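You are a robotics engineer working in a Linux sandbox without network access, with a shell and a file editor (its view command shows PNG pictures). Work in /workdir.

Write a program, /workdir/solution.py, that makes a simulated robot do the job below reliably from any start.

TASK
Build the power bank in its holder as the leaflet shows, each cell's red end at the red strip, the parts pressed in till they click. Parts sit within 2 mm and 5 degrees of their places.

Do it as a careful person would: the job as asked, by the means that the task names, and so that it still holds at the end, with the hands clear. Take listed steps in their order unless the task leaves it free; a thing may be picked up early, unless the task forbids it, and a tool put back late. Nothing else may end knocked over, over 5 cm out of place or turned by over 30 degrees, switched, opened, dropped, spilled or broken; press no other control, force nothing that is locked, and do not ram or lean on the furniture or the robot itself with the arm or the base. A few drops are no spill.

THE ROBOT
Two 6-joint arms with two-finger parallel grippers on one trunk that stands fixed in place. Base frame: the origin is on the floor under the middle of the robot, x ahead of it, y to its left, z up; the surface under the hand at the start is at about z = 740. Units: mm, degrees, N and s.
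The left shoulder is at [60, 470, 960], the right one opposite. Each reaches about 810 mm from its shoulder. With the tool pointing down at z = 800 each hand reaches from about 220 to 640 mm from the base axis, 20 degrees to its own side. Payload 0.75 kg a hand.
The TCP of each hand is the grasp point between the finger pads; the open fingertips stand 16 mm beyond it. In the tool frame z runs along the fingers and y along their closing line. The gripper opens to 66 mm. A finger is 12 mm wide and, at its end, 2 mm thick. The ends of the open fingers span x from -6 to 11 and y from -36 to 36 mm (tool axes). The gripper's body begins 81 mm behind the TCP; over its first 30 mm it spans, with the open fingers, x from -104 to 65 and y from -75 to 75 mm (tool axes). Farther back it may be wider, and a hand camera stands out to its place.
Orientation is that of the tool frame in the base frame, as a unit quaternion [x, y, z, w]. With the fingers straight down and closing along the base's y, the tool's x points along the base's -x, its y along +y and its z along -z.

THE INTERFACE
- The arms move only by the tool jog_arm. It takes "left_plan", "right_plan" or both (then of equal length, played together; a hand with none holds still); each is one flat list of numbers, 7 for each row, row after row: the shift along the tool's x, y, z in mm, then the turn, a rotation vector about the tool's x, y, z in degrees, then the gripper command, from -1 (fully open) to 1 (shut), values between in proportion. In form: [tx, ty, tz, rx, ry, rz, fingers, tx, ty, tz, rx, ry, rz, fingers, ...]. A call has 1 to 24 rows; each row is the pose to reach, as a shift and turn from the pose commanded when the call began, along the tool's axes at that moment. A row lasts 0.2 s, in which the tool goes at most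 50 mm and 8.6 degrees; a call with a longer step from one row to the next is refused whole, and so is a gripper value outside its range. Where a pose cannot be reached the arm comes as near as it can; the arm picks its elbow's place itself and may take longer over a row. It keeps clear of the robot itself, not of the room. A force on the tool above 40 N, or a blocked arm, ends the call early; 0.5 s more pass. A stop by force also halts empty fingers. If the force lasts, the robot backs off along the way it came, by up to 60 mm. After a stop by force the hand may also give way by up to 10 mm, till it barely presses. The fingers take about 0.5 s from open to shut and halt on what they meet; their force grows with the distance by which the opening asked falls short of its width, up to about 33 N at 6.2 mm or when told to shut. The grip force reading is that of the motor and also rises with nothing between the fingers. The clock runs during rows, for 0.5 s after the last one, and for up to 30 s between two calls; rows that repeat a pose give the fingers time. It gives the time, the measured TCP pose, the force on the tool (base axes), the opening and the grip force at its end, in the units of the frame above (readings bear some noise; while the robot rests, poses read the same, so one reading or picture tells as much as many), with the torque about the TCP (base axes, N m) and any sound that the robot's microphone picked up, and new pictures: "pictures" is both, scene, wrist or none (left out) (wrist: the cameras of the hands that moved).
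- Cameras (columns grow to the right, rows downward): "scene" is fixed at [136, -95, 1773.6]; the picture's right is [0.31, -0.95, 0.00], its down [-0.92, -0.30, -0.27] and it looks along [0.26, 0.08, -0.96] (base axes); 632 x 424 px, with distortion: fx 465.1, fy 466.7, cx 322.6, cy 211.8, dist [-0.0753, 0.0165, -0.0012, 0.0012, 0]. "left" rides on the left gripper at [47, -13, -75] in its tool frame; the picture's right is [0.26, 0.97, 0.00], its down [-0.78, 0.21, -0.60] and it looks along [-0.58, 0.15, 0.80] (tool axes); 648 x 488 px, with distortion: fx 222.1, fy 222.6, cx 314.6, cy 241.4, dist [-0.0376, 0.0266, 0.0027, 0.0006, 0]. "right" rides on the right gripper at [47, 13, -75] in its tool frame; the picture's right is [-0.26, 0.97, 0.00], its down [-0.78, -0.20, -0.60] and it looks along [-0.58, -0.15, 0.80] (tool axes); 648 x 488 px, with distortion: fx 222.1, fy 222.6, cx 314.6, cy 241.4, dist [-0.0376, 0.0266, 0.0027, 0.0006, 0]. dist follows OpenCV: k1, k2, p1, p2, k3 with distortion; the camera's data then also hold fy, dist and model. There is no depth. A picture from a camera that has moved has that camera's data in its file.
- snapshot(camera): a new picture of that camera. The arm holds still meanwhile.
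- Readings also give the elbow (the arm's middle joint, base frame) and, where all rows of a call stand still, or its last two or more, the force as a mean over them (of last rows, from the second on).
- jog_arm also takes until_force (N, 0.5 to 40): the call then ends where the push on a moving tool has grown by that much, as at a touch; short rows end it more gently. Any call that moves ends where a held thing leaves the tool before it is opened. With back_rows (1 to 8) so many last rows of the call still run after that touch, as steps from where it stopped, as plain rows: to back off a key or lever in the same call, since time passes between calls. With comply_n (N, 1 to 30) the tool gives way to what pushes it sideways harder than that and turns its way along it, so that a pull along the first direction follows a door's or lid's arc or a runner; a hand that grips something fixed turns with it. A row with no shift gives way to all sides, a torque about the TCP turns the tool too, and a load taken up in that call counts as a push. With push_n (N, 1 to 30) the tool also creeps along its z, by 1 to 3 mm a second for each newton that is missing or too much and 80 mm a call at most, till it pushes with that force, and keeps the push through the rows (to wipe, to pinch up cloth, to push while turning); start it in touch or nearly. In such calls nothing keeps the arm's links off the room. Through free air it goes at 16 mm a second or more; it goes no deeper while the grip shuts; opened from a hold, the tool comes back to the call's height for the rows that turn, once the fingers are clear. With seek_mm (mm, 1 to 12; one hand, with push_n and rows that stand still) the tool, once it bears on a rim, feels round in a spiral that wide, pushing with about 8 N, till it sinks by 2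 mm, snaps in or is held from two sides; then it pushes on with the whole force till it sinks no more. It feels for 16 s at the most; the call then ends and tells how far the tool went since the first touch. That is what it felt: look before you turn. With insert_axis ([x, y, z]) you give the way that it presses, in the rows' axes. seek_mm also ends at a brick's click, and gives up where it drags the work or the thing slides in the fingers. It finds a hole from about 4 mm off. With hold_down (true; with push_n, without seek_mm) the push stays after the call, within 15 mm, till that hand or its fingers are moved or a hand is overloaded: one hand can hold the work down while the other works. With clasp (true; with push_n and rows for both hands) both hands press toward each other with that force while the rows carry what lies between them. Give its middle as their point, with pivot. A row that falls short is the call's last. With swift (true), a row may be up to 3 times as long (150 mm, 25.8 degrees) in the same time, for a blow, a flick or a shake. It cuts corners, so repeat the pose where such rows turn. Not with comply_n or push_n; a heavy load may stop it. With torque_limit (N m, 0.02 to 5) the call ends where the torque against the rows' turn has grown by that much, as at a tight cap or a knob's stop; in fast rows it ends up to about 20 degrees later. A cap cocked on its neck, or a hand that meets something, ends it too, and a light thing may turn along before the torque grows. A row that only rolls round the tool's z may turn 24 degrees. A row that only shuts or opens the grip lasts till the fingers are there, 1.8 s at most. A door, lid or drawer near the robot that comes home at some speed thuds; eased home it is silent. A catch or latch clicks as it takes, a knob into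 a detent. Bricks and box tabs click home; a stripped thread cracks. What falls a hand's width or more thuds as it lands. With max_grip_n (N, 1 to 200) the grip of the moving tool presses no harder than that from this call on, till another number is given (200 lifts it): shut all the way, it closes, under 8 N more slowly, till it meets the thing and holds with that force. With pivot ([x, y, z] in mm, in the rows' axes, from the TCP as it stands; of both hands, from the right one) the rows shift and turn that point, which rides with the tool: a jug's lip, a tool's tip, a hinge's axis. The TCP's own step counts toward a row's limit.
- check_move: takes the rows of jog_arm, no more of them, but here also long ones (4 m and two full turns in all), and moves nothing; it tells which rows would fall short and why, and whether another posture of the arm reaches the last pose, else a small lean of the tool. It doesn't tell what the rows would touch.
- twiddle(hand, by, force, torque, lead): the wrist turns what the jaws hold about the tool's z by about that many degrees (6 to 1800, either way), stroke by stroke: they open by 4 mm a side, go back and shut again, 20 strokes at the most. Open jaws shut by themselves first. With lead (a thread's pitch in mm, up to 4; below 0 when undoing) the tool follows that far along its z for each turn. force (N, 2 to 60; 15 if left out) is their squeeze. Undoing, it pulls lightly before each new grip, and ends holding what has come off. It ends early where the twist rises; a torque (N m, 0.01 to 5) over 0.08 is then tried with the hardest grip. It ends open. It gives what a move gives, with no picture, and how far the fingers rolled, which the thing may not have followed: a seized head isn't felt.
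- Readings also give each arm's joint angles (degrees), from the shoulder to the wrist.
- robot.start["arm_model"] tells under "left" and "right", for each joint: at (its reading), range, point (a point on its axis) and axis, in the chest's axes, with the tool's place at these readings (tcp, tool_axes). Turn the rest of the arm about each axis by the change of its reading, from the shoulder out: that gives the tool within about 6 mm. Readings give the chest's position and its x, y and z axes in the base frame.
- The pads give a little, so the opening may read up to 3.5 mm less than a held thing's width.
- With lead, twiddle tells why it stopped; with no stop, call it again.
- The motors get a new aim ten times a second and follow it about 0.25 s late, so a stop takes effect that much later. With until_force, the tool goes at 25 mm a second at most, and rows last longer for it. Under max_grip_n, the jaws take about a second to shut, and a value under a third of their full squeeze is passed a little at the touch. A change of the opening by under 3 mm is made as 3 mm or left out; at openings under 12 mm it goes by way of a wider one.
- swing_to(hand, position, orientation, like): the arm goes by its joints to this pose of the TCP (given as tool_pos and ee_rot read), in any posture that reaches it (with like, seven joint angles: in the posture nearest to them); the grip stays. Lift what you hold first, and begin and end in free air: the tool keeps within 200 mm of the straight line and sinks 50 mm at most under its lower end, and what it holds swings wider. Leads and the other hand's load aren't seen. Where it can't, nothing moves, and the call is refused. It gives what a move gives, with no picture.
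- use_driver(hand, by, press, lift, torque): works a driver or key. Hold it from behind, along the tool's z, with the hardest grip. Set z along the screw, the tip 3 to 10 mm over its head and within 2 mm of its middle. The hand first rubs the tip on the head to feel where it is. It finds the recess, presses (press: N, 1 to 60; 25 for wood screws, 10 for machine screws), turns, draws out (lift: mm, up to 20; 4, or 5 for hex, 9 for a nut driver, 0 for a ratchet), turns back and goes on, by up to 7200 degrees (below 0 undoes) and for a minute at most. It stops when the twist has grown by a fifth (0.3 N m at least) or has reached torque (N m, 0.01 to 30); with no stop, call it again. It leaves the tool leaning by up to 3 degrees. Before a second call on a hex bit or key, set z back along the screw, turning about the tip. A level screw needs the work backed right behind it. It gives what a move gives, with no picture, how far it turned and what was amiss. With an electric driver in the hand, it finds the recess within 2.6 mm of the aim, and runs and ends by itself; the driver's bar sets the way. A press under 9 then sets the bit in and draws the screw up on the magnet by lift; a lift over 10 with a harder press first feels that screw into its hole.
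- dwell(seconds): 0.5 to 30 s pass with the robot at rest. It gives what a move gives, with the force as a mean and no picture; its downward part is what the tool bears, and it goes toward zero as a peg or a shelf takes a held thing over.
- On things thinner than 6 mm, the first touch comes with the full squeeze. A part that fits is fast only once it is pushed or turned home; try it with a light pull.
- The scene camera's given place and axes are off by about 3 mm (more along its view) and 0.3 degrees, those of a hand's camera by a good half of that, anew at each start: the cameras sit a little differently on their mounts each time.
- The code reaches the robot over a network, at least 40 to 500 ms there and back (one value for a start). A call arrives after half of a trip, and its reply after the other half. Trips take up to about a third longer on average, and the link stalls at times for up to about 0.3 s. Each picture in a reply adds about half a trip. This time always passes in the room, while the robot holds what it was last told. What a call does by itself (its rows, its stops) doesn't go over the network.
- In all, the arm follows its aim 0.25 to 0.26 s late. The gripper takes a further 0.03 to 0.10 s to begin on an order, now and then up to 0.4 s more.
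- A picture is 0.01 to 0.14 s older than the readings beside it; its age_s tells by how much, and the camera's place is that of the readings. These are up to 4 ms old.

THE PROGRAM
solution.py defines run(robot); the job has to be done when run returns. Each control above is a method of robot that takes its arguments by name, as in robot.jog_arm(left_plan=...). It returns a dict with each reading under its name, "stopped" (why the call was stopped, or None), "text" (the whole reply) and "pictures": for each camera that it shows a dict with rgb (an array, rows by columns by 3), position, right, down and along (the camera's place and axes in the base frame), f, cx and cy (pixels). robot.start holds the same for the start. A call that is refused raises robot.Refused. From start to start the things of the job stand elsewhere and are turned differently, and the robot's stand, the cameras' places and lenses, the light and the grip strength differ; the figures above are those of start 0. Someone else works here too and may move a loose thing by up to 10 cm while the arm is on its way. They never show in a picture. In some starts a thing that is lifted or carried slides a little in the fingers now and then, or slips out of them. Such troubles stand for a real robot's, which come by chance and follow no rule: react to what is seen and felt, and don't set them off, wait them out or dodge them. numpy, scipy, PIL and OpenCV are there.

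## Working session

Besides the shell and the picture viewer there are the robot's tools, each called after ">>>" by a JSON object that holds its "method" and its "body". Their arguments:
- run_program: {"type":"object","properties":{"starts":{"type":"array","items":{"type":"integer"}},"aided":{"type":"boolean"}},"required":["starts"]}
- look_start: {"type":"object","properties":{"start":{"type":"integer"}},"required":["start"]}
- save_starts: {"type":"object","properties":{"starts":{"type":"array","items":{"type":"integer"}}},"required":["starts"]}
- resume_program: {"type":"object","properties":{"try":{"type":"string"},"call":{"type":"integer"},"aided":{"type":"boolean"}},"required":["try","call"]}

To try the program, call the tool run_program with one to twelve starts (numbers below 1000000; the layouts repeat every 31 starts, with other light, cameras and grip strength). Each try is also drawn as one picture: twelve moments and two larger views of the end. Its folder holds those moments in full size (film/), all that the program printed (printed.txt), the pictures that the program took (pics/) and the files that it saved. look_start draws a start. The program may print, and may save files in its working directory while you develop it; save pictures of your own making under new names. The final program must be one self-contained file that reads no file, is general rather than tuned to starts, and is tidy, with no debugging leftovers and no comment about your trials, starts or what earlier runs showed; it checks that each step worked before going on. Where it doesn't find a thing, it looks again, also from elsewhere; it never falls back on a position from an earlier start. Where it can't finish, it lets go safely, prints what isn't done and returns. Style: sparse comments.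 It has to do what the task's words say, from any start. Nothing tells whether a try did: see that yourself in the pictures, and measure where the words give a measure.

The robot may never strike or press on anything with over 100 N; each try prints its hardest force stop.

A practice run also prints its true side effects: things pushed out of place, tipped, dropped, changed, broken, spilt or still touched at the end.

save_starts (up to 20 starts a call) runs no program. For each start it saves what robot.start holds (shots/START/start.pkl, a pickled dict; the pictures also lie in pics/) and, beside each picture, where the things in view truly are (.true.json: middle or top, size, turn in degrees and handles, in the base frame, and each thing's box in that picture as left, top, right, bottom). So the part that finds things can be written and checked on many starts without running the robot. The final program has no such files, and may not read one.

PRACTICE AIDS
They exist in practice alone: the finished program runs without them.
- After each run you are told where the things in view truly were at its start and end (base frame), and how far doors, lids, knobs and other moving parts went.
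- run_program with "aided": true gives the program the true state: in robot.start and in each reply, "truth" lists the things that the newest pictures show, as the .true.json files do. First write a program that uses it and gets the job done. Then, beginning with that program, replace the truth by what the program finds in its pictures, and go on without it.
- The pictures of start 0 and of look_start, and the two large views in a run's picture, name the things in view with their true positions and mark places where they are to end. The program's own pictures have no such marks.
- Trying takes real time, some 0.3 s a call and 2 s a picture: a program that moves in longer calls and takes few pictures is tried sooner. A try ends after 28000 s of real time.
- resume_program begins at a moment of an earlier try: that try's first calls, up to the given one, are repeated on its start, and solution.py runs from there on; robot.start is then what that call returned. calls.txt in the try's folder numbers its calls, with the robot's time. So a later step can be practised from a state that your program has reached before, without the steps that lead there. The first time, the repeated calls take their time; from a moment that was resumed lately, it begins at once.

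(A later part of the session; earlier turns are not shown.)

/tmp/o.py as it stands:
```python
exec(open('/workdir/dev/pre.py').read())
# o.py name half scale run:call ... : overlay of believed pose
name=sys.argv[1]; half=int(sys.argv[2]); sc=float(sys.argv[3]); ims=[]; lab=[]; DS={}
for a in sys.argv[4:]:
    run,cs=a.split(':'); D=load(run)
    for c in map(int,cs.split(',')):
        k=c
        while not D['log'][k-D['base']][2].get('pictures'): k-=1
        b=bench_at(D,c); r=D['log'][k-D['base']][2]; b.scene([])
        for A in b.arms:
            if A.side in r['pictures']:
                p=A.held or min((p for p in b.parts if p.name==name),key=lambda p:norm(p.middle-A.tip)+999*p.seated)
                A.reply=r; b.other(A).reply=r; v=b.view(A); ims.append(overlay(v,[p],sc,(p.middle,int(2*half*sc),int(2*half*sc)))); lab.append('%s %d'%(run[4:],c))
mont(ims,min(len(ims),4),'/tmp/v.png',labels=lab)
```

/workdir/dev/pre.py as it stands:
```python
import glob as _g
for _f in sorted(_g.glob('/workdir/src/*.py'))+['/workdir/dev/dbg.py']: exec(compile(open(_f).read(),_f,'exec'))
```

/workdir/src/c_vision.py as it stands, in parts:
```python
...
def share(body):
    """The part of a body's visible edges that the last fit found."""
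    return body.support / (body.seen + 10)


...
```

```bash
cd /workdir && sed -i 's/A.reply=r; b.other(A).reply=r; v=b.view(A);/p.fitted=True; A.reply=r; b.other(A).reply=r; v=b.view(A);/' /tmp/o.py; rm -f /tmp/v.png; python /tmp/o.py gauge 50 3.5 067_start9:126,130,133,135; sed -n 140,322p src/c_vision.py
```

```text
            found.append(np.c_[A[e] + (B[e] - A[e]) * u[:, None], unit(along[i])[:, ::-1] * (-1, 1),
                               np.full(len(e), b), s.owner[e], e, u, np.full(len(e), step)])
        found = np.vstack(found)
        c, normal, own = found[:, :3], found[:, 3:5], found[:, 5:7]
        n = c[:, :2] / c[:, 2:]
        rays = n + np.array([-0.3, 0.3, -2.5, 2.5])[:, None, None] * normal / self.f[0]
        depth, hit, colour = (a.reshape(4, len(n), *a.shape[1:]) for a in self.cast(bodies, rays.reshape(-1, 2)))
        hidden = ((depth < c[:, 2] - 2.5) & (hit[..., 0] != own[:, 0])).any(0)
        step = (colour[1] - colour[0]) @ CHROMA.T
        keep = self.inside(self.pixels(n)) & (hit[:2] == own).all(2).any(0) & ~hidden & (norm(step) > 14)
        return dict(c=c[keep], n=n[keep], normal=normal[keep], step=step[keep], body=own[keep, 0].astype(int),
                    edge=found[keep, 7].astype(int), u=found[keep, 8], length=found[keep, 9])

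    def crossings(self, e, reach):
        """For each edge point, the likeliest places of its colour step along the normal, and their quality."""
        pitch = 0.5 if reach < 10 else 1.0
        k = np.arange(-reach - 2 * pitch, reach + 2.5 * pitch, pitch)
        tangent = e['normal'][:, None, ::-1] * (-1, 1)
        profile = 0
        for side in (-0.8, 0.8):
            at = self.pixels(e['n'][:, None] + (k[:, None] * e['normal'][:, None] + side * tangent) / self.f[0])
            profile = profile + cv2.remap(self.light if reach < 5 else self.rgb, at.astype(np.float32), None, cv2.INTER_CUBIC,
                                          borderMode=cv2.BORDER_REPLICATE) / 2
        if reach < 5:  # blur spreads light, so only there does an edge keep its place
            profile = profile * np.maximum(profile.mean(1, keepdims=True), 1) ** (1 / GAMMA - 1) / GAMMA
        profile = profile @ CHROMA.T
        trust = np.ones_like(e['step'])
        trust[:, 0] = 1 / np.hypot(1, norm(e['step'][:, 1:]) / 35)  # where the hue changes, lightness tells little
        step, slope = e['step'] * trust, (profile[:, 2:] - profile[:, :-2]) / (2 * pitch) * trust[:, None]
        g = (slope * unit(step)[:, None]).sum(2)
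        left, mid, right = g[:, :-2], g[:, 1:-1], g[:, 2:]
        cosine = mid / (norm(slope[:, 1:-1]) + 1)
        strength = np.maximum(mid, 0) / (0.06 * norm(step)[:, None] + 1.5)
        quality = np.where((mid >= left) & (mid > right), np.maximum(cosine, 0) ** 4 * strength ** 2 / (1 + strength ** 2), 0)
        place = k[2:-2] + pitch * 0.5 * (left - right) / np.minimum(left - 2 * mid + right, -1e-6)
        best = np.argsort(-quality, axis=1)[:, :2 if reach < 5 else 4]
        return np.clip(np.take_along_axis(place, best, 1), -99, 99), np.take_along_axis(quality, best, 1)


def freedom(movers, about, shifts, turns):
    """How far views or bodies may move together: one standard deviation along and round each vector."""
    shifts, turns = (np.eye(3) * v if np.ndim(v) < 2 else np.reshape(v, (-1, 3)) for v in (shifts, turns))
    rows = [np.r_[v, 0, 0, 0] for v in shifts if norm(v)]
    rows += [np.r_[np.cross(about, w), w] for w in np.radians(turns) if norm(w)]
    return movers, np.array(rows).T


def settle(J, place, quality, weight, theta, delta, widths):
    """Robust least squares for each row of delta, with the matches weighted anew at each width."""
    outer = (J[:, :, None] * J[:, None]).reshape(len(J), -1)
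    for width in widths:
        w = quality * np.exp(-0.5 * ((place - (delta @ J.T)[..., None]) / width) ** 2)
        total = w.sum(2)
        gain = weight / (total + 0.15) / max(width, 0.8) ** 2
        H = ((gain * total) @ outer).reshape(len(delta), len(theta), -1) + np.eye(len(theta))
        delta = np.linalg.solve(H, ((gain * (w * place).sum(2)) @ J - theta)[..., None])[..., 0]
    score = np.log1p(total / 0.15) @ weight - 0.5 * ((theta + delta) ** 2).sum(1)
    best = score.argmax()
    return delta[best], H[best], score[best]


class Fit:
    """Moves views and bodies within their freedoms till the bodies' edges lie on those in the pictures."""

    def __init__(self, scenes, freedoms, reaches=(16, 6, 3), limit=700):
        count = sum(basis.shape[1] for _, basis in freedoms) + 1  # the last lets small things look larger or smaller
        self.maps, column = {}, 0
        for movers, basis in freedoms:
            for mover in movers:
                self.maps.setdefault(mover, np.zeros((6, count)))[:, column:column + basis.shape[1]] = basis
            column += basis.shape[1]
        start = {mover: mover.T for mover in self.maps}
        self.theta, self.H, self.score = np.zeros(count), np.eye(count), 0
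        for body in (b for _, bodies in scenes for b in bodies):
            body.support = body.seen = 0
        for reach in reaches:
            self.matches = [m for view, bodies in scenes if (m := self.match(view, bodies, reach, limit))]
            if not self.matches:
                return
            J, place, quality, weight = (np.concatenate([m[key] for m in self.matches])
                                         for key in ('J', 'place', 'quality', 'weight'))
            if reach > 8:
                i = np.arange(0, len(J), len(J) // 350 + 1)
                data = J[i], place[i], quality[i], weight[i] * len(J) / len(i), self.theta
                delta, _, _ = settle(*data, self.guesses(*data, reach), np.linspace(reach / 5, 1.2, 7))
            else:
                delta, self.H, self.score = settle(J, place, quality, weight, self.theta, np.zeros((1, count)),
                                                   np.linspace(reach / 3, reach / 5, 5))
            self.theta = np.r_[(self.theta + delta)[:-1], 0]
            for mover, M in self.maps.items():
                mover.T = screw(M @ self.theta) @ start[mover]
        for m in self.matches:
            m['miss'] = m['place'] - (m['J'] @ delta)[:, None]
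            m['good'] = (m['quality'] * (np.abs(m['miss']) < 1.2)).max(1) > 0.25
            for b, body in enumerate(m['bodies']):
                body.seen += m['length'][m['body'] == b].sum()
                body.support += m['length'][(m['body'] == b) & m['good']].sum()

    def match(self, view, bodies, reach, limit):
        bodies = bodies + view.fingers
        e = view.edge_points(bodies, limit)
        if not len(e['c']):
            return None
        e['place'], e['quality'] = view.crossings(e, reach)
        pull = np.c_[e['normal'], -(e['normal'] * e['n']).sum(1)] * view.f[0] / e['c'][:, 2:] @ view.T[:3, :3].T
        points = apply(view.T, e['c'])
        rate = np.c_[pull, np.cross(points, pull)]
        still = np.zeros((6, len(self.theta)))
        e['J'] = np.zeros((len(rate), len(self.theta)))
        for b, body in enumerate(bodies):
            i = e['body'] == b
            e['J'][i] = rate[i] @ (self.maps.get(body, still) - self.maps.get(view, still))
            e['J'][i, -1] = 0.03 * ((points[i] - body.middle) * pull[i]).sum(1) * (body.shape.radius < 20)
        e['weight'] = np.minimum(e['length'], 6) / 4 * np.minimum(norm(e['step']) / 70, 1)
        return dict(e, view=view, bodies=bodies, pull=pull)

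    @staticmethod
    def guesses(J, place, quality, weight, theta, reach):
        draws = np.random.default_rng(0).normal(size=(2500, len(theta))) * np.linspace(0, 1.3, 2500)[:, None] ** 0.3
        k = np.arange(-reach - 6, reach + 7)
        table = (quality[:, None] * np.exp(-0.5 * ((place[:, None] - k[:, None]) / (reach / 6)) ** 2)).sum(2)
        bins = np.clip(np.rint(draws @ J.T).astype(int) - k[0], 0, len(k) - 1)
        score = np.log1p(table / 0.15)[np.arange(len(J)), bins] @ weight - 0.5 * ((theta + draws) ** 2).sum(1)
        return draws[np.r_[0, np.argsort(-score)[:24]]]

    def doubt(self, mover, point, other=None):
        """Covariance of the shift at a point and of the turn in degrees, of one mover against another."""
        M = self.maps.get(mover, 0) - self.maps.get(other, 0)
        M = np.r_[M[:3] + np.cross(M[3:].T, point).T, np.degrees(M[3:])]
        return M @ np.linalg.solve(self.H, M.T)


def share(body):
    """The part of a body's visible edges that the last fit found."""
    return body.support / (body.seen + 10)


class Marks:
    """Points on a shape with their colours, and points round its outline that should not have its main colour."""

    def __init__(self, shape, main, count, margin):
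        rng, rows = np.random.default_rng(0), []
        self.colours = list(dict.fromkeys([main] + [s.colour for s in shape.solids]))
        corners = [s.points[s.hull.simplices] for s in shape.solids]
        areas = [norm(np.cross(c[:, 1] - c[:, 0], c[:, 2] - c[:, 0])) for c in corners]
        density = 6000 / sum(a.sum() for a in areas)
        for s, c, area in zip(shape.solids, corners, areas):
            i = rng.choice(len(c), int(area.sum() * density), p=area / area.sum())
            points, normals = (rng.dirichlet(np.ones(3), len(i))[..., None] * c[i]).sum(1), s.hull.equations[i, :3]
            rows.append(np.c_[points, normals, np.full(len(i), self.colours.index(s.colour))][shape.distances(points + 0.03 * normals) > 0])
        rows = rng.permutation(np.vstack(rows))
        shares = np.bincount(rows[:, 6].astype(int)) ** 0.6
        rows = np.vstack([rows[rows[:, 6] == k][:int(count * part / shares.sum() + 0.5)] for k, part in enumerate(shares)])
        self.normals, self.colour = rows[:, 3:6], rows[:, 6].astype(int)
        half, ring = (shape.high - shape.low) / 2, []
        for (k, along), a, b in itertools.product(enumerate(np.eye(3)), SIDES, SIDES):
            n1, n2, n = a * np.roll(along, 1), b * np.roll(along, 2), int(count / 10 * half[k] ** 0.5 / (half ** 0.5).sum() + 0.8)
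            ring += [np.r_[shape.middle + (n1 + n2) * (half + margin) + along * half * u, n1, n2]
                     for u in np.linspace(-1, 1, 2 * n + 1)[1::2]]
        self.ring, self.points = np.array(ring), np.vstack([rows[:, :3], np.array(ring)[:, :3]])

    def agreement(self, poses, views):
        """How well each pose agrees with the views' colours, up to 1, and how much of the shape they show."""
        count = len(self.normals)
        group = np.eye(3)[np.r_[self.colour > 0, np.full(len(self.ring), 2)]]
        colour, hits, shown = np.r_[self.colour, np.zeros(len(self.ring), int)], *np.zeros((2, len(poses), 3))
        for view in views:
            like = np.array([view.likeness(c) for c in self.colours])
            M = (inv(view.T) @ poses).astype(np.float32)
            near = np.flatnonzero((M[:, 2, 3] > 15) & (np.abs(M[:, :2, 3]) < 1.7 * M[:, 2:3, 3]).all(1))
            for i in np.array_split(near, len(near) // 500 + 1):
                c = np.float32(self.points) @ M[i, :3, :3].swapaxes(1, 2) + M[i, None, :3, 3]
                at = view.pixels(c[..., :2] / np.maximum(c[..., 2:], 1))
                x, y = (np.clip(at[..., k] + 0.5, 0, int(view.size[k]) - 3).astype(int) for k in range(2))
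                free = view.inside(at) & (c[..., 2] < view.depths[y // 4, x // 4] + group @ (4, 4, 25))
                eye = -(M[i, None, :3, 3] @ M[i, :3, :3])[:, 0]
                facing = np.maximum(eye @ self.normals.T - (self.points[:count] * self.normals).sum(1) - 0.22 * norm(eye)[:, None], 0)
                outline = (eye @ self.ring[:, 3:6].T > 0) != (eye @ self.ring[:, 6:].T > 0)
                weight = np.hstack([w / (w.sum(1, keepdims=True) + 1e-6) for w in (facing, outline)]) * free * view.f[0] / norm(eye)[:, None]
                hits[i] += (weight * like[colour, y, x]) @ group
                shown[i] += weight @ group
        main, other, around = ((hits + (0, 0.014, 0.05)) / (shown + (0.12, 0.02, 0.1))).T
        return main * (0.6 + 0.5 * other) - around, shown[:, :2].sum(1)
```

View /tmp/v.png

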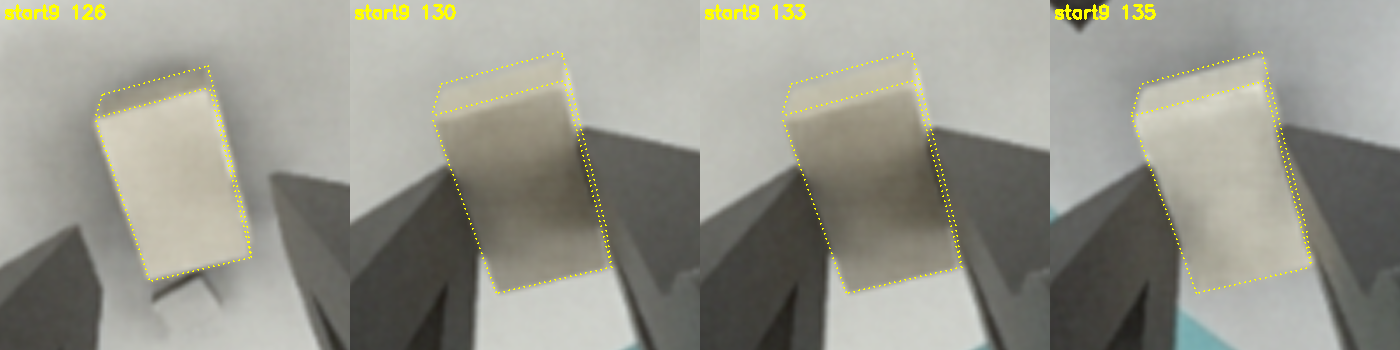

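```bash
cd /workdir && ./e <<'EOF'
sub(H,"if part.score < 0.4 or not np.isfinite","if max(part.score, share(part) * part.kind.thin) < 0.4 or not np.isfinite")
EOF
for f in runs/06[0-7]*/trace.txt; do awk -v f=$f '/PLAN/{name=$3" "$4} /bearing True/ && !/rel/{w=1;next} w&&/hold d/{print substr(f,6,11), name, $0; w=0} !/hold d/{w=0}' $f; done | cut -c1-110 | awk '{print}' | head -70; cat src/g_plan.py
```

```text
060_start1/ guard seat:r/16@0 207  hold d [-0.4 -0.   0.3] [0.2 0.6 0. ] sh 0.49 op 1.5 true [535 -84 799] t1 
060_start1/ red strip 258  hold d [ 0.9 -0.   0.3] [ 0.  -0.3  0. ] sh 0.78 op 0.7 true [567 -16 796] t2 y-90 
060_start1/ red strip 299  hold d [-1.   0.1 -1. ] [-0.4 -3.7 -1. ] sh 0.76 op 0.7 true [570 -15 795] t4 y-90 
060_start1/ white strip 360  hold d [-1.2  0.2  1.5] [ 0.4 -0.1  0.4] sh 0.86 op 0.7 true [499 -15 796] t1 y-9
060_start5/ guard seat:r/32@-1 298  hold d [-0.   0.  -0.8] [-0.   0.4  0.3] sh 0.69 op 1.4 true [483  16 800]
060_start5/ red strip 349  hold d [-0.   0.2  2. ] [0.3 0.4 0.1] sh 0.75 op 0.9 true [521  84 799] t1 y90 790-
060_start6/ guard seat:r/16@-1 279  hold d [-0.3 -0.1  1.1] [ 0.1  0.6 -0. ] sh 0.60 op 1.3 true [536 -83 796]
060_start6/ red strip 344  hold d [-2.5 -0.4  3.1] [-0.9  0.  -0.7] sh 0.73 op 0.7 true [572 -14 797] t2 y-90 
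060_start6/ white strip 423  hold d [-0.4  0.   0.4] [0.1 0.1 0.1] sh 0.76 op 0.7 true [502 -16 801] t2 y-90 7
060_start6/ white strip 529  hold d [ 2.3  0.7 -5.2] [ 0.3 -0.1  0.2] sh 0.90 op 0.7 true [502 -15 805] t1 y-9
060_start6/ white strip 564  hold d [-0.4  0.   0.4] [ 0.4 -0.3  0.3] sh 0.86 op 0.7 true [502 -14 802] t2 y-9
063_start6/ white strip 426  hold d [-0.8  0.1  0.7] [0.2 0.4 0.1] sh 0.76 op 0.7 true [502 -17 800] t2 y-90 7
066_start10 red strip 334  hold d [-0.5  0.   0.4] [0.5 0.8 0.2] sh 0.81 op 0.9 true [517  35 796] t1 y-90 787
066_start7/ guard seat:r/16@0 636  hold d [-0.7 -0.1  0.1] [0.1 0.2 0.1] sh 0.55 op 1.4 true [534 -83 799] t0 
066_start7/ red strip 687  hold d [ 0.5  0.2 -2.2] [ 0.  -0.8 -0.1] sh 0.70 op 0.7 true [570 -16 801] t1 y-90 
066_start7/ white strip 748  hold d [-1.  -0.   0.1] [0.1 0.6 0.1] sh 0.74 op 0.7 true [500 -15 799] t1 y-91 7
066_start8/ guard seat:r/16@0 317  hold d [-0.9 -0.1  0.8] [-0.1  0.2  0.1] sh 0.56 op 1.4 true [534 -82 800] 
066_start8/ red strip 365  hold d [-1.6 -0.2  1.5] [-0.3 -0.3 -0.3] sh 0.82 op 0.6 true [569 -14 795] t3 y-90 
066_start8/ white strip 424  hold d [-0.4  0.1  0.5] [0.3 0.2 0.1] sh 0.81 op 0.8 true [498 -18 798] t1 y-90 7
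066_start9/ red strip 371  hold d [-1.   0.1  0.7] [ 0.2 -0.2  0.3] sh 0.78 op 0.8 true [520 -15 797] t1 y-91 
066_start9/ white strip 414  hold d [ 0.5 -0.2 -1.8] [-0.1 -1.8  0.1] sh 0.53 op 0.8 true [449 -17 813] t13 y-
067_start14 guard seat:r/16@0 343  hold d [-0.7 -0.1  1. ] [-0.4  1.3  0.1] sh 0.67 op 1.3 true [483 -33 795] 
067_start14 red strip 384  hold d [-1.5  0.3  1.9] [ 0.  0. -0.] sh 0.76 op 0.9 true [517  35 794] t0 y-90 785
067_start14 white strip 424  hold d [ 1.  -0.4 -4.4] [-0.3 -0.6 -0.1] sh 0.84 op 0.9 true [448  33 795] t1 y-9
067_start21 guard seat:r/16@1 235  hold d [ 0.1 -0.  -0. ] [0.  0.2 0.2] sh 0.55 op 1.4 true [535 -84 799] t1 
067_start21 red strip 268  hold d [-0.3 -0.   0.3] [ 0.4 -0.2  0.4] sh 0.72 op 0.8 true [567 -16 797] t1 y-90 
067_start21 white strip 310  hold d [-0.5  0.1  0.7] [ 0.2 -0.   0.3] sh 0.86 op 0.6 true [499 -16 798] t1 y-9
067_start24 guard seat:r/40@-24 291  hold d [ 0.5  0.  -0.5] [-0.2 -0.8  0.1] sh 0.79 op 1.5 true [534  15 797
067_start24 red strip 326  hold d [-0.4  0.   0.2] [0.1 0.6 0. ] sh 0.75 op 0.9 true [569  84 799] t1 y-90 789
067_start24 white strip 363  hold d [-0.1  0.1  0.8] [0.3 0.3 0. ] sh 0.89 op 0.9 true [500  85 798] t1 y-90 7
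067_start9/ guard seat:r/8@-0 312  hold d [-0.  -0.1  1. ] [0.1 0.  0. ] sh 0.55 op 1.3 true [486 -84 797] t1 
067_start9/ red strip 346  hold d [-1.   0.  -0.3] [0.3 0.5 0.2] sh 0.78 op 0.8 true [520 -17 797] t1 y-91 788
067_start9/ white strip 402  hold d [ 4.8 -0.6 -3.7] [-0.4 -0.5 -0.2] sh 0.90 op 0.8 true [452 -19 805] t1 y-9
067_start9/ white strip 424  hold d [-3.6 -0.7  4.8] [-0.7  0.7 -0.4] sh 0.78 op 0.8 true [447 -13 793] t1 y-9


# ---------------------------------------------------------------- planning how a part gets to its place

LEG = 6.0
LEANS = np.array([0, -5, 5, -10, 10, -16, 16])


class Step:
    """One arm with one grip, and the pose of the part at which it is taken or left."""

    def __init__(self, what, arm, grip, width, T, lean=0, taker=None):
        self.what, self.arm, self.grip, self.width, self.T, self.lean, self.taker = what, arm, grip, width, T, lean, taker


def nosed(T, angle):
    """A pose with its far end tipped down."""
    return turned(T, Y * angle, T[:3, 3])


def leaned(tools, angle):
    """Tool poses tipped sideways about their tips."""
    tips = apply(tools, TIP)
    R = Rotation.from_rotvec(unit(np.cross(Z, tools[..., :3, 1])).reshape(-1, 3) * angle, degrees=True).as_matrix()
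    R = R.reshape(tools.shape[:-2] + (3, 3)) @ tools[..., :3, :3]
    return pose(tips - R @ TIP, R)


class Planner:
    """Finds the cheapest chain of grips, with rests on the lid and handovers in the air, from a part to its place."""

    def __init__(self, bench, part, seat):
        self.bench, self.part, kind = bench, part, part.kind
        self.grips, self.widths, own = kind.grips, kind.widths, kind.costs
        self.bearer = next((arm for arm in bench.arms if arm.held is part), None)
        if self.bearer:
            self.grips, self.widths, own = np.r_[self.grips, [inv(self.bearer.hold)]], np.r_[self.widths, self.bearer.width], np.r_[own, -3]
        lid = bench.named('lid')
        yaws = range(0, 360, 20)
        rests = [resting(part.shape, lid.T @ flat(0, y, 0, yaw) @ rest, lid.T[2, 3] + 13) for y in (-30, 15, 55) for rest in kind.rests
                 for yaw in (yaws[:1] if part.name == 'button' and abs(rest[2, 2]) > 0.5 else yaws)
                 if part.name != 'cell' or abs(np.sin(np.radians(yaw))) < 0.7]
        self.poses = np.array([part.T, nosed(seat, kind.nose / 2)] + rests)[:, None] @ part.symmetries
        floors = np.array([part.foot, TABLE] + [lid.T[2, 3] + 13] * len(rests))
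        self.cost = np.stack([self.effort(arm, self.poses[:, :, None] @ self.grips, floors[:, None, None]) for arm in bench.arms], 2)
        firsts = np.array([np.stack([self.effort(arm, leaned(self.poses[0, :, None] @ self.grips, lean), part.foot) for arm in bench.arms], 1) +
                           abs(lean) / 2.5 for lean in LEANS])
        self.cost[0], self.leans = firsts.min(0), LEANS[firsts.argmin(0)]
        self.cost[1] = 2 * self.cost[1] + np.abs(apply(self.grips, TIP)[:, 0]) / 8 + 12 * (np.abs(apply(self.grips, TIP)[:, 0]) > 18) * (part.name == 'cell')
        self.cost += own
        self.checked, self.hop = set(), np.full((2, len(own), len(own)), np.inf)
        if kind.shape.radius > 30:
            self.airs = np.array([flat(x, y, 850, yaw) for x in (370, 430) for y in (-70, 0, 70) for yaw in range(0, 360, 30)])
            self.air = np.array([self.effort(arm, self.airs[:, None] @ self.grips, TABLE) for arm in bench.arms])
            normals = np.array([turn(Y * a) @ X for a in range(-40, 41, 8)])
            spans = np.array([np.vstack([apply(b.T, b.shape.points) for b in hand(g, 20)]) for g in self.grips]) @ normals.T
            apart = (spans.min(1)[:, None] - spans.max(1)).max(2)
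            hop = (self.air[0][:, :, None] + self.air[1][:, None]).min(0) + np.where(np.maximum(apart, apart.T) > 10, LEG, np.inf)
            self.hop = np.array([hop, hop.T])

    def effort(self, arm, tools, floor):
        """The cost of each pose of the tool, as far as that can be told without looking at the things around it."""
        up = tools[..., 2, :]
        tips = np.min([up[..., :3] @ (x, 0, 16) for x in (-2.2, 7.7)], 0) + up[..., 3] - np.abs(up[..., 1]) * (self.widths / 2 + 6)
        palm = (up[..., :3] @ PALM.points.T).min(-1) + up[..., 3]
        ok = (tips > floor + 0.7) & (palm > TABLE + 16) & (up[..., 2] < -0.5)
        T, cost = tools[ok], np.full(ok.shape, np.inf)
        tilt = np.degrees(np.arccos(-T[:, 2, 2].clip(-1, 1)))
        slant = np.degrees(np.arccos(T[:, 2, :3] @ unit(arm.mount[:3, 3] - TIP)))
        cost[ok] = self.bench.strain(arm, T) + (tilt / 36) ** 2 + (slant / 55) ** 2 + \
            (T[:, 2, 1] / 0.25) ** 2 + np.maximum(TABLE + 30 - palm[ok], 0) / 8
        return cost

    def fits(self, k, s, a, g):
        """Checks a grip against the things around a pose and adds the cost of a tight fit; false if that is news."""
        if (k, s, a, g) in self.checked:
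            return True
        T, around = leaned(self.poses[k, s] @ self.grips[g], self.leans[s, a, g] * (k == 0)), self.bench.obstacles(self.part)
        if k == 1:
            drop = drop_for(self.bench, self.part, T, self.widths[g], 3 * (g == len(self.part.kind.grips)))
            extra = np.inf if drop is None else drop / (4 if self.part.name == 'cell' else 1)
        else:
            bodies = [hand(shifted(T, Z * up), self.widths[g] + self.part.kind.room) for up in (0, 12)]
            room = min(min(clearance(b[:2], around), clearance(b[2:], around, 10) - 4) for b in bodies)
            extra = np.inf if room < 0.5 else (6 - room) ** 2 / 6
        self.checked.add((k, s, a, g))
        self.cost[k, s, a, g] += extra
        return extra < 0.3

    def plan(self):
        """The steps to the part's place, or None."""
        while True:
            cost = self.cost.min(1)
            holding = [cost[1]]
            for _ in range(3):
                lying = (cost[2:] + holding[-1]).min((1, 2), initial=np.inf)
                rested = (cost[2:] + lying[:, None, None] + LEG).min(0, initial=np.inf)
                holding.append(np.minimum.reduce([cost[1], rested, (self.hop + holding[-1][::-1, None]).min(2)]))
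            steps, uses = [], []

            def use(what, k, a, g):
                s = self.cost[k, :, a, g].argmin()
                uses.append((k, s, a, g))
                steps.append(Step(what, self.bench.arms[a], self.grips[g], self.widths[g], self.poses[k, s], self.leans[s, a, g] * (k == 0)))

            def take(k, then):
                a, g = np.unravel_index((cost[k] + then).argmin(), then.shape)
                use('pick', k, a, g)
                return a, g
            a, g = (self.bench.arms.index(self.bearer), len(self.grips) - 1) if self.bearer else take(0, holding[-1])
            if not np.isfinite(holding[-1][a, g] + (0 if self.bearer else cost[0, a, g])):
                return None
            for then in holding[-2::-1]:
                rested = cost[2:, a, g] + (cost[2:] + then).min((1, 2), initial=np.inf) + LEG
                passed = self.hop[a, g] + then[1 - a]
                if cost[1, a, g] <= min(rested.min(initial=np.inf), passed.min()):
                    break
                if rested.min(initial=np.inf) < passed.min():
                    use('rest', rested.argmin() + 2, a, g)
                    a, g = take(rested.argmin() + 2, then)
                else:
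                    h = passed.argmin()
                    T = self.airs[(self.air[a, :, g] + self.air[1 - a, :, h]).argmin()]
                    taker = Step('take', self.bench.arms[1 - a], self.grips[h], self.widths[h], T)
                    steps.append(Step('pass', self.bench.arms[a], self.grips[g], self.widths[g], T, taker=taker))
                    a, g = 1 - a, h
            use('seat', 1, a, g)
            if all([self.fits(*u) for u in uses]):
                return steps


def drop_for(bench, part, T, width, more=0):
    """How far above its place a part has to be let go for the fingers to have room."""
    around = bench.obstacles(part)
    for drop in np.arange(0, part.kind.drop + more + 0.1, 1.0):
        bodies = hand(shifted(T, Z * drop), width + 2)
        if clearance(bodies[:2], around, 2) > 0.3 and clearance(bodies[2:], around) > 4:
            return drop
    return None
```

```bash
cd /workdir && ./mk r1 "loud=0,fails=14"
```

```text
(no output)
```

>>> {"method": "run_program", "body": {"starts": [4,11,12,13,15,16], "aided": true}}

```text
start 4: the program ran to its end; ended at 1419 s after 561 calls; force stops 0; side effects: none; picture: runs/070_start4/film.png
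truly, at the start (base frame, mm): red contact strip middle [578.0, 300.0, 754.0], turned -90.0 degrees; white contact strip middle [532.0, 300.0, 754.0], turned -90.0 degrees; protection board middle [516.0, -134.0, 754.0], turned -88.0 degrees; round cell middle [331.0, 357.0, 757.0], turned -126.0 degrees; round cell middle [270.0, 395.0, 749.0], turned 2.0 degrees; round cell middle [296.0, 255.0, 753.0], turned -65.0 degrees; round cell middle [489.0, 370.0, 756.0], turned -39.0 degrees; round cell middle [453.0, 300.0, 755.0], turned -90.0 degrees; round cell middle [435.0, 204.0, 754.0], turned 168.0 degrees; charger board middle [493.0, -219.0, 759.0], turned -91.0 degrees; charge gauge middle [390.0, 98.0, 745.0], turned 4.0 degrees; power button middle [583.0, -81.0, 744.0], turned -124.0 degrees; torch module middle [370.0, -163.0, 751.0], turned 30.0 degrees; upper shell middle [312.0, 98.0, 767.0], turned -92.0 degrees; parts board middle [446.0, -173.0, 747.0], turned -88.0 degrees; lower shell middle [485.0, 65.0, 762.0], turned -90.0 degrees
truly, at the end (base frame, mm): upper shell middle [485.0, 65.0, 773.0], turned -90.0 degrees; thumb nut middle [400.0, 495.0, 758.0], turned -90.0 degrees; thumb nut middle [400.0, 445.0, 758.0], turned -90.0 degrees; rubber cushion middle [448.0, 495.0, 755.0], turned -90.0 degrees; rubber cushion middle [448.0, 445.0, 755.0], turned -90.0 degrees; thumb nut middle [400.0, 545.0, 758.0], turned -90.0 degrees; stop peg middle [492.0, 495.0, 760.0], turned -90.0 degrees; stop peg middle [492.0, 445.0, 760.0], turned -90.0 degrees; rubber cushion middle [448.0, 545.0, 755.0], turned -90.0 degrees; stop peg middle [492.0, 545.0, 760.0], turned -90.0 degrees; thumb nut middle [400.0, 595.0, 758.0], turned -90.0 degrees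; parts board middle [490.0, 520.0, 748.0], turned -90.0 degrees; rubber cushion middle [448.0, 595.0, 755.0], turned -90.0 degrees; cross bar middle [535.0, 520.0, 759.0], turned 0.0 degrees; stop peg middle [492.0, 595.0, 760.0], turned -90.0 degrees; cross bar middle [579.0, 520.0, 759.0], turned 0.0 degrees
375 SETBACK in pick left hand out of reach, approached as far as the arm can
The power bank is built.
steps ch71 to114 ga163 bu192 gu228 re269 wh309 ce342 ce372 ce414 ce449 ce481 ce516 li557 | calls 561 cpu 86

start 11: the program ran to its end; ended at 1512 s after 667 calls; force stops 1, the hardest at 40 N; side effects: none; picture: runs/070_start11/film.png
truly, at the start (base frame, mm): red contact strip middle [597.0, 238.0, 754.0], turned -92.0 degrees; white contact strip middle [551.0, 240.0, 754.0], turned -92.0 degrees; protection board middle [577.0, -169.0, 754.0], turned -85.0 degrees; round cell middle [376.0, 299.0, 755.0], turned -92.0 degrees; round cell middle [374.0, 245.0, 755.0], turned 88.0 degrees; round cell middle [291.0, 283.0, 749.0], turned -177.0 degrees; round cell middle [474.0, 297.0, 755.0], turned -92.0 degrees; round cell middle [472.0, 243.0, 755.0], turned -92.0 degrees; round cell middle [400.0, 51.0, 749.0], turned 88.0 degrees; charger board middle [558.0, -254.0, 759.0], turned -88.0 degrees; charge gauge middle [357.0, -181.0, 745.0], turned -161.0 degrees; power button middle [322.0, -233.0, 744.0], turned -55.0 degrees; torch module middle [389.0, 33.0, 745.0], turned 169.0 degrees; upper shell middle [318.0, -10.0, 767.0], turned -94.0 degrees; parts board middle [479.0, 242.0, 746.0], turned -92.0 degrees; thumb nut middle [400.0, 395.0, 758.0], turned -90.0 degrees
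truly, at the end (base frame, mm): upper shell middle [485.0, 15.0, 773.0], turned -90.0 degrees; thumb nut middle [400.0, 445.0, 758.0], turned -90.0 degrees; thumb nut middle [400.0, 495.0, 758.0], turned -90.0 degrees; thumb nut middle [400.0, 395.0, 758.0], turned -90.0 degrees; thumb nut middle [400.0, 545.0, 758.0], turned -90.0 degrees; rubber cushion middle [448.0, 445.0, 755.0], turned -90.0 degrees; rubber cushion middle [448.0, 495.0, 755.0], turned -90.0 degrees; stop peg middle [492.0, 445.0, 760.0], turned -90.0 degrees; stop peg middle [492.0, 495.0, 760.0], turned -90.0 degrees; rubber cushion middle [448.0, 395.0, 755.0], turned -90.0 degrees; rubber cushion middle [448.0, 545.0, 755.0], turned -90.0 degrees; stop peg middle [492.0, 395.0, 760.0], turned -90.0 degrees; stop peg middle [492.0, 545.0, 760.0], turned -90.0 degrees; parts board middle [490.0, 470.0, 748.0], turned -90.0 degrees; cross bar middle [535.0, 470.0, 759.0], turned 0.0 degrees; cross bar middle [579.0, 470.0, 759.0], turned 0.0 degrees
271 SETBACK in seat the button does not go in
The power bank is built.
steps ch73 to145 ga197 bu311 gu350 re389 wh426 ce463 ce499 ce529 ce560 ce586 ce621 li663 | calls 667 cpu 96

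start 12: the program ran to its end; ended at 1709 s after 671 calls; force stops 2, the hardest at 45 N; side effects: none; picture: runs/070_start12/film.png
truly, at the start (base frame, mm): red contact strip middle [586.0, 284.0, 754.0], turned -94.0 degrees; white contact strip middle [541.0, 288.0, 754.0], turned -94.0 degrees; protection board middle [562.0, -120.0, 754.0], turned -85.0 degrees; round cell middle [304.0, 354.0, 753.0], turned -107.0 degrees; round cell middle [443.0, 273.0, 755.0], turned -106.0 degrees; round cell middle [238.0, 204.0, 749.0], turned 34.0 degrees; round cell middle [466.0, 348.0, 755.0], turned -94.0 degrees; round cell middle [462.0, 294.0, 755.0], turned -94.0 degrees; round cell middle [506.0, 225.0, 755.0], turned 165.0 degrees; charger board middle [542.0, -205.0, 759.0], turned -89.0 degrees; charge gauge middle [396.0, -146.0, 751.0], turned -179.0 degrees; power button middle [327.0, -171.0, 744.0], turned 156.0 degrees; torch module middle [267.0, -80.0, 745.0], turned 142.0 degrees; upper shell middle [320.0, 61.0, 767.0], turned -104.0 degrees; parts board middle [493.0, -162.0, 747.0], turned -85.0 degrees; lower shell middle [485.0, 65.0, 762.0], turned -90.0 degrees
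truly, at the end (base frame, mm): upper shell middle [484.0, 66.0, 773.0], turned -90.0 degrees; thumb nut middle [400.0, 495.0, 758.0], turned -90.0 degrees; thumb nut middle [400.0, 445.0, 758.0], turned -90.0 degrees; thumb nut middle [400.0, 545.0, 758.0], turned -90.0 degrees; rubber cushion middle [448.0, 495.0, 755.0], turned -90.0 degrees; rubber cushion middle [448.0, 445.0, 755.0], turned -90.0 degrees; stop peg middle [492.0, 495.0, 760.0], turned -90.0 degrees; stop peg middle [492.0, 445.0, 760.0], turned -90.0 degrees; rubber cushion middle [448.0, 545.0, 755.0], turned -90.0 degrees; stop peg middle [492.0, 545.0, 760.0], turned -90.0 degrees; thumb nut middle [400.0, 595.0, 758.0], turned -90.0 degrees; parts board middle [490.0, 520.0, 748.0], turned -90.0 degrees; rubber cushion middle [448.0, 595.0, 755.0], turned -90.0 degrees; cross bar middle [535.0, 520.0, 759.0], turned 0.0 degrees; stop peg middle [492.0, 595.0, 760.0], turned -90.0 degrees; cross bar middle [579.0, 520.0, 759.0], turned 0.0 degrees
267 SETBACK in seat the button does not go in
569 SETBACK in pick left hand out of reach, approached as far as the arm can
The power bank is built.
steps ch71 to119 ga186 bu303 gu345 re402 wh434 ce472 ce507 ce536 ce565 ce607 ce632 li667 | calls 671 cpu 96

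start 13: the program ran to its end; ended at 1892 s after 762 calls; force stops 0; side effects: none; picture: runs/070_start13/film.png
truly, at the start (base frame, mm): red contact strip middle [628.0, 200.0, 754.0], turned -90.0 degrees; white contact strip middle [582.0, 200.0, 754.0], turned -90.0 degrees; protection board middle [629.0, -208.0, 754.0], turned -83.0 degrees; round cell middle [322.0, 276.0, 749.0], turned 49.0 degrees; round cell middle [405.0, 200.0, 755.0], turned 90.0 degrees; round cell middle [362.0, 145.0, 755.0], turned 99.0 degrees; round cell middle [470.0, 311.0, 749.0], turned -89.0 degrees; round cell middle [518.0, 195.0, 757.0], turned 66.0 degrees; round cell middle [488.0, 106.0, 754.0], turned 53.0 degrees; charger board middle [613.0, -294.0, 759.0], turned -86.0 degrees; charge gauge middle [526.0, -243.0, 751.0], turned -131.0 degrees; power button middle [347.0, -236.0, 744.0], turned -77.0 degrees; torch module middle [545.0, -369.0, 745.0], turned 26.0 degrees; upper shell middle [352.0, -14.0, 767.0], turned -90.0 degrees; parts board middle [510.0, 200.0, 746.0], turned -90.0 degrees; thumb nut middle [450.0, 345.0, 758.0], turned -90.0 degrees
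truly, at the end (base frame, mm): upper shell middle [535.0, -35.0, 773.0], turned -90.0 degrees; thumb nut middle [450.0, 495.0, 758.0], turned -90.0 degrees; thumb nut middle [450.0, 445.0, 758.0], turned -90.0 degrees; thumb nut middle [450.0, 395.0, 758.0], turned -90.0 degrees; rubber cushion middle [498.0, 495.0, 755.0], turned -90.0 degrees; rubber cushion middle [498.0, 445.0, 755.0], turned -90.0 degrees; thumb nut middle [450.0, 345.0, 758.0], turned -90.0 degrees; rubber cushion middle [498.0, 395.0, 755.0], turned -90.0 degrees; stop peg middle [542.0, 495.0, 760.0], turned -90.0 degrees; stop peg middle [542.0, 445.0, 760.0], turned -90.0 degrees; stop peg middle [542.0, 395.0, 760.0], turned -90.0 degrees; rubber cushion middle [498.0, 345.0, 755.0], turned -90.0 degrees; parts board middle [540.0, 420.0, 748.0], turned -90.0 degrees; stop peg middle [542.0, 345.0, 760.0], turned -90.0 degrees; cross bar middle [585.0, 420.0, 759.0], turned 0.0 degrees; clamp base middle [525.0, 645.0, 770.0], turned -90.0 degrees
230 SETBACK in seat the button does not go in
The power bank is built.
steps ch73 to113 ga160 bu278 gu313 re363 wh396 ce445 ce494 ce543 ce577 ce634 ce670 li758 | calls 762 cpu 105

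start 15: the program ran to its end; ended at 1777 s after 694 calls; force stops 1, the hardest at 40 N; side effects: none; picture: runs/070_start15/film.png
truly, at the start (base frame, mm): red contact strip middle [628.0, 200.0, 754.0], turned -90.0 degrees; white contact strip middle [582.0, 200.0, 754.0], turned -90.0 degrees; protection board middle [564.0, -212.0, 754.0], turned -83.0 degrees; round cell middle [318.0, 248.0, 749.0], turned 51.0 degrees; round cell middle [317.0, 195.0, 749.0], turned -45.0 degrees; round cell middle [405.0, 146.0, 755.0], turned -90.0 degrees; round cell middle [453.0, 260.0, 755.0], turned -156.0 degrees; round cell middle [503.0, 200.0, 755.0], turned -90.0 degrees; round cell middle [434.0, 55.0, 749.0], turned 66.0 degrees; charger board middle [546.0, -298.0, 759.0], turned -87.0 degrees; charge gauge middle [656.0, -303.0, 745.0], turned -123.0 degrees; power button middle [635.0, -259.0, 744.0], turned 107.0 degrees; torch module middle [448.0, -32.0, 745.0], turned -57.0 degrees; upper shell middle [372.0, -44.0, 767.0], turned -95.0 degrees; lower shell middle [535.0, -35.0, 762.0], turned -90.0 degrees; parts board middle [496.0, -255.0, 747.0], turned -83.0 degrees
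truly, at the end (base frame, mm): upper shell middle [535.0, -35.0, 773.0], turned -90.0 degrees; thumb nut middle [450.0, 495.0, 758.0], turned -90.0 degrees; thumb nut middle [450.0, 445.0, 758.0], turned -90.0 degrees; thumb nut middle [450.0, 395.0, 758.0], turned -90.0 degrees; rubber cushion middle [498.0, 495.0, 755.0], turned -90.0 degrees; rubber cushion middle [498.0, 445.0, 755.0], turned -90.0 degrees; thumb nut middle [450.0, 345.0, 758.0], turned -90.0 degrees; rubber cushion middle [498.0, 395.0, 755.0], turned -90.0 degrees; stop peg middle [542.0, 495.0, 760.0], turned -90.0 degrees; stop peg middle [542.0, 445.0, 760.0], turned -90.0 degrees; stop peg middle [542.0, 395.0, 760.0], turned -90.0 degrees; rubber cushion middle [498.0, 345.0, 755.0], turned -90.0 degrees; parts board middle [540.0, 420.0, 748.0], turned -90.0 degrees; stop peg middle [542.0, 345.0, 760.0], turned -90.0 degrees; cross bar middle [585.0, 420.0, 759.0], turned 0.0 degrees; clamp base middle [525.0, 645.0, 770.0], turned -90.0 degrees
292 SETBACK in check_grip the white strip is not in the fingers as it should be
323 SETBACK in seat stopped in row 5 (left hand): the held thing left the tool; the commanded pose is now the measured one
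500 SETBACK in rest stopped in row 5 (left hand): the held thing left the tool; the commanded pose is now the measured one
The power bank is built.
steps ch73 to113 ga162 bu205 gu241 re281 wh388 ce435 ce490 ce557 ce594 ce621 ce654 li691 | calls 694 cpu 127

start 16: the program ran to its end; ended at 1761 s after 715 calls; force stops 3, the hardest at 50 N; side effects: none; picture: runs/070_start16/film.png
truly, at the start (base frame, mm): red contact strip middle [614.0, 207.0, 754.0], turned -90.0 degrees; white contact strip middle [568.0, 207.0, 754.0], turned -90.0 degrees; protection board middle [591.0, -214.0, 754.0], turned -91.0 degrees; round cell middle [351.0, 268.0, 755.0], turned -52.0 degrees; round cell middle [353.0, 181.0, 756.0], turned -59.0 degrees; round cell middle [415.0, 84.0, 749.0], turned 83.0 degrees; round cell middle [489.0, 262.0, 755.0], turned -90.0 degrees; round cell middle [489.0, 208.0, 755.0], turned -90.0 degrees; round cell middle [489.0, 154.0, 755.0], turned 90.0 degrees; charger board middle [563.0, -297.0, 759.0], turned -95.0 degrees; charge gauge middle [340.0, -238.0, 745.0], turned 175.0 degrees; power button middle [467.0, -314.0, 750.0], turned 87.0 degrees; torch module middle [722.0, -291.0, 745.0], turned -68.0 degrees; upper shell middle [341.0, -72.0, 767.0], turned -97.0 degrees; parts board middle [496.0, 208.0, 746.0], turned -90.0 degrees; thumb nut middle [450.0, 345.0, 758.0], turned -90.0 degrees
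truly, at the end (base frame, mm): upper shell middle [535.0, -35.0, 773.0], turned -90.0 degrees; rubber cushion middle [498.0, 345.0, 755.0], turned -90.0 degrees; parts board middle [540.0, 420.0, 748.0], turned -90.0 degrees; parts board middle [518.0, -248.0, 747.0], turned -91.0 degrees; parts board middle [496.0, 208.0, 746.0], turned -90.0 degrees
257 SETBACK in seat the button does not go in
The power bank is built.
steps ch74 to111 ga160 bu302 gu336 re391 wh431 ce489 ce541 ce588 ce617 ce648 ce680 li711 | calls 715 cpu 95
```

View /workdir/runs/070_start15/film.png

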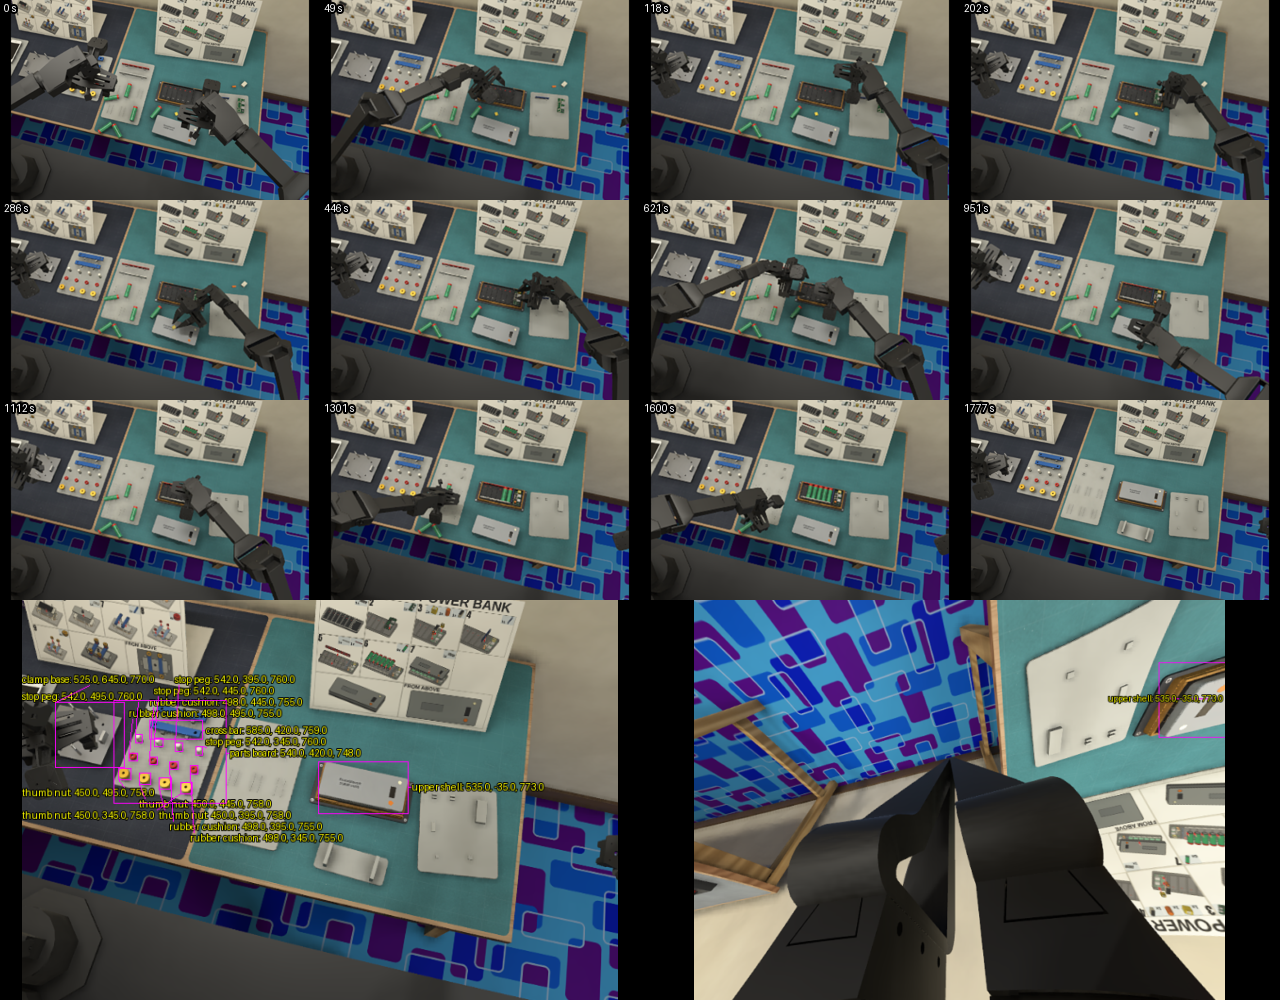

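```bash
cd /workdir; ls runs/070_start15 runs/070_start15/film; sed -n '/^28[1-9] /p;/^29[0-9] /p;/^3[0-5][0-9] /p' runs/070_start15/trace.txt | grep -v "look\|STOCK" | cut -c1-170 | head -40; sed -n '/^49[0-9] /p;/^5[0-2][0-9] /p' runs/070_start15/trace.txt | grep -v "look\|STOCK" | cut -c1-170 | head -16
```

```text
runs/070_start15:
calls.txt
film
film.png
log.pkl
pics
printed.txt
solution.py
states.pkl
trace.txt

runs/070_start15/film:
00_0s.png
01_49s.png
02_118s.png
03_202s.png
04_286s.png
05_446s.png
06_621s.png
07_951s.png
08_1112s.png
09_1301s.png
10_1600s.png
11_1777s.png
281  confirmed 0.86 true [569 -14 767] t0 y-90 758-775
281 DONE red strip
283 EXAMINE white strip True [573.7 199.8 756.2] z[ 0.   -0.01  1.  ] h91 true [582 200 754] t0 y-90 746-763
283 PLAN white strip pick:l/32@0 seat:l/32@0
285  refit [ 4.1  0.2 -0.2] [ 0.  0. -1.] sc 0.60 sh 0.58 [577.8 199.9 756.1] z[-0.   -0.01  1.  ] h-90 true [582 200 754] t0 y-90 746-763
286  refit [-0.6  0.3  0. ] [ 0. -0.  0.] sc 0.73 sh 0.66 [577.1 200.2 756.1] z[ 0.   -0.01  1.  ] h-90 true [582 200 754] t0 y-90 746-763
292 SETBACK in check_grip the white strip is not in the fingers as it should be
301 EXAMINE white strip True [572.8 199.8 755.8] z[ 0. -0.  1.] h90 true [581 200 755] t5 y-90 746-763
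301 PLAN white strip pick:l/32@0 seat:l/32@0
303  refit [ 3.8 -0.1  0. ] [-0. -0. -0.] sc 0.69 sh 0.61 [576.6 199.7 755.9] z[-0. -0.  1.] h-90 true [581 200 755] t5 y-90 746-763
304  refit [-0.6 -0.3  0.2] [-0. -0.  0.] sc 0.78 sh 0.68 [576.  199.4 756. ] z[ 0. -0.  1.] h-90 true [581 200 755] t5 y-90 746-763
311  hold d [-0.  -0.5  0. ] [-0.2 -0.   0.5] sh 0.74 op 0.7 true [581 200 787] t4 y-90 775-800
311  picked
311 PLAN white strip seat:l/32@1
312  hold d [-0.  -0.1  0. ] [-0.1 -0.  -0.2] sh 0.64 op 0.7 true [497 -11 793] t5 y-90 780-805
312  bearing True [ 0.2 -0.4  0.7] sh 0.72 rel [-4.6 -0.6 30.1] [ 0.7  0.3 -0.1] sh 0.64 true [497 -11 793] t5 y-90 780-805
314  bearing True [1.7 0.3 1. ] sh 0.81 
315  hold d [-4.4  0.3  1.4] [1.8 4.  0.4] sh 0.80 op 0.7 true [497 -12 793] t4 y-89 780-805
317  bearing True [-0.2 -0.1 -0.3] sh 0.79 rel [ 3.   2.7 14.2] [-0.2 -1.   0.5] sh 0.89 true [504 -11 781] t1 y-89 772-790
320  bearing True [-0.2 -0.3  0.1] sh 0.78 rel [ 1.4  0.8 11.8] [-0.  -0.   0.3] sh 0.84 true [502 -13 778] t1 y-90 770-787
323 SETBACK in seat stopped in row 5 (left hand): the held thing left the tool; the commanded pose is now the measured one
354 EXAMINE white strip True [495.   -9.2 769.7] z[ 0.   -0.06  1.  ] h90 true [500 -11 772] t8 y-90 758-785
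354 PLAN white strip pick:r/28@0 seat:r/24@0
355  refit [-0.2  0.8  1. ] [0. 0. 0.] sc 0.68 sh 0.57 [494.9  -8.4 770.7] z[ 0.   -0.06  1.  ] h-89 true [500 -11 772] t8 y-90 758-785
356  refit [-0.3  0.1 -0.1] [-0.  0. -0.] sc 0.72 sh 0.64 [494.6  -8.4 770.6] z[ 0.   -0.06  1.  ] h-90 true [500 -11 772] t8 y-90 758-785
490 DONE cell
492 EXAMINE cell True [497.1 203.6 755.5] z[-0.01 -0.    1.  ] h0 true [503 201 755] t3 y-90 745-765
492 PLAN cell pick:l/33@0 seat:l/34@0
493  refit [ 0.3 -1.1 -4.3] [-0.  0.  0.] sc 1.16 sh 0.95 [497.4 202.5 751.1] z[-0.01 -0.    1.  ] h0 true [503 201 755] t3 y-90 745-765
494  refit [-0.3  0.4  0.5] [ 0.  0. -0.] sc 1.26 sh 0.98 [497.1 202.9 751.7] z[-0.01 -0.    1.  ] h0 true [503 201 755] t3 y-90 745-765
499  hold d [ 0.1  0.  -0.4] [ 0.3  0.3 -0.3] sh 0.94 op 17.1 true [502 201 789] t4 y-90 779-799
499  picked
499 PLAN cell rest:l/31@1 pick:r/31@1 seat:r/29@1
500 SETBACK in rest stopped in row 5 (left hand): the held thing left the tool; the commanded pose is now the measured one
511 EXAMINE cell True [493.4 174.  755.4] z[-0.01  0.    1.  ] h-2 true [499 171 755] t40 y-92 742-768
511 PLAN cell pick:l/33@0 seat:l/34@0
512  refit [-0.  -0.8 -3.9] [0. 0. 0.] sc 1.17 sh 0.95 [493.3 173.3 751.5] z[-0.01  0.    1.  ] h-2 true [499 171 755] t40 y-92 742-768
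513  refit [-0.2  0.4  0.4] [ 0.  0. -0.] sc 1.22 sh 0.97 [493.1 173.6 751.9] z[-0. -0.  1.] h-2 true [499 171 755] t40 y-92 742-768
520  hold d [-0.1  0.  -0.2] [ 0.4  0.7 -0.4] sh 0.84 op 17.1 true [500 170 792] t40 y-91 778-805
520  picked
520 PLAN cell rest:l/30@-0 pick:r/30@-0 seat:r/29@-0
```

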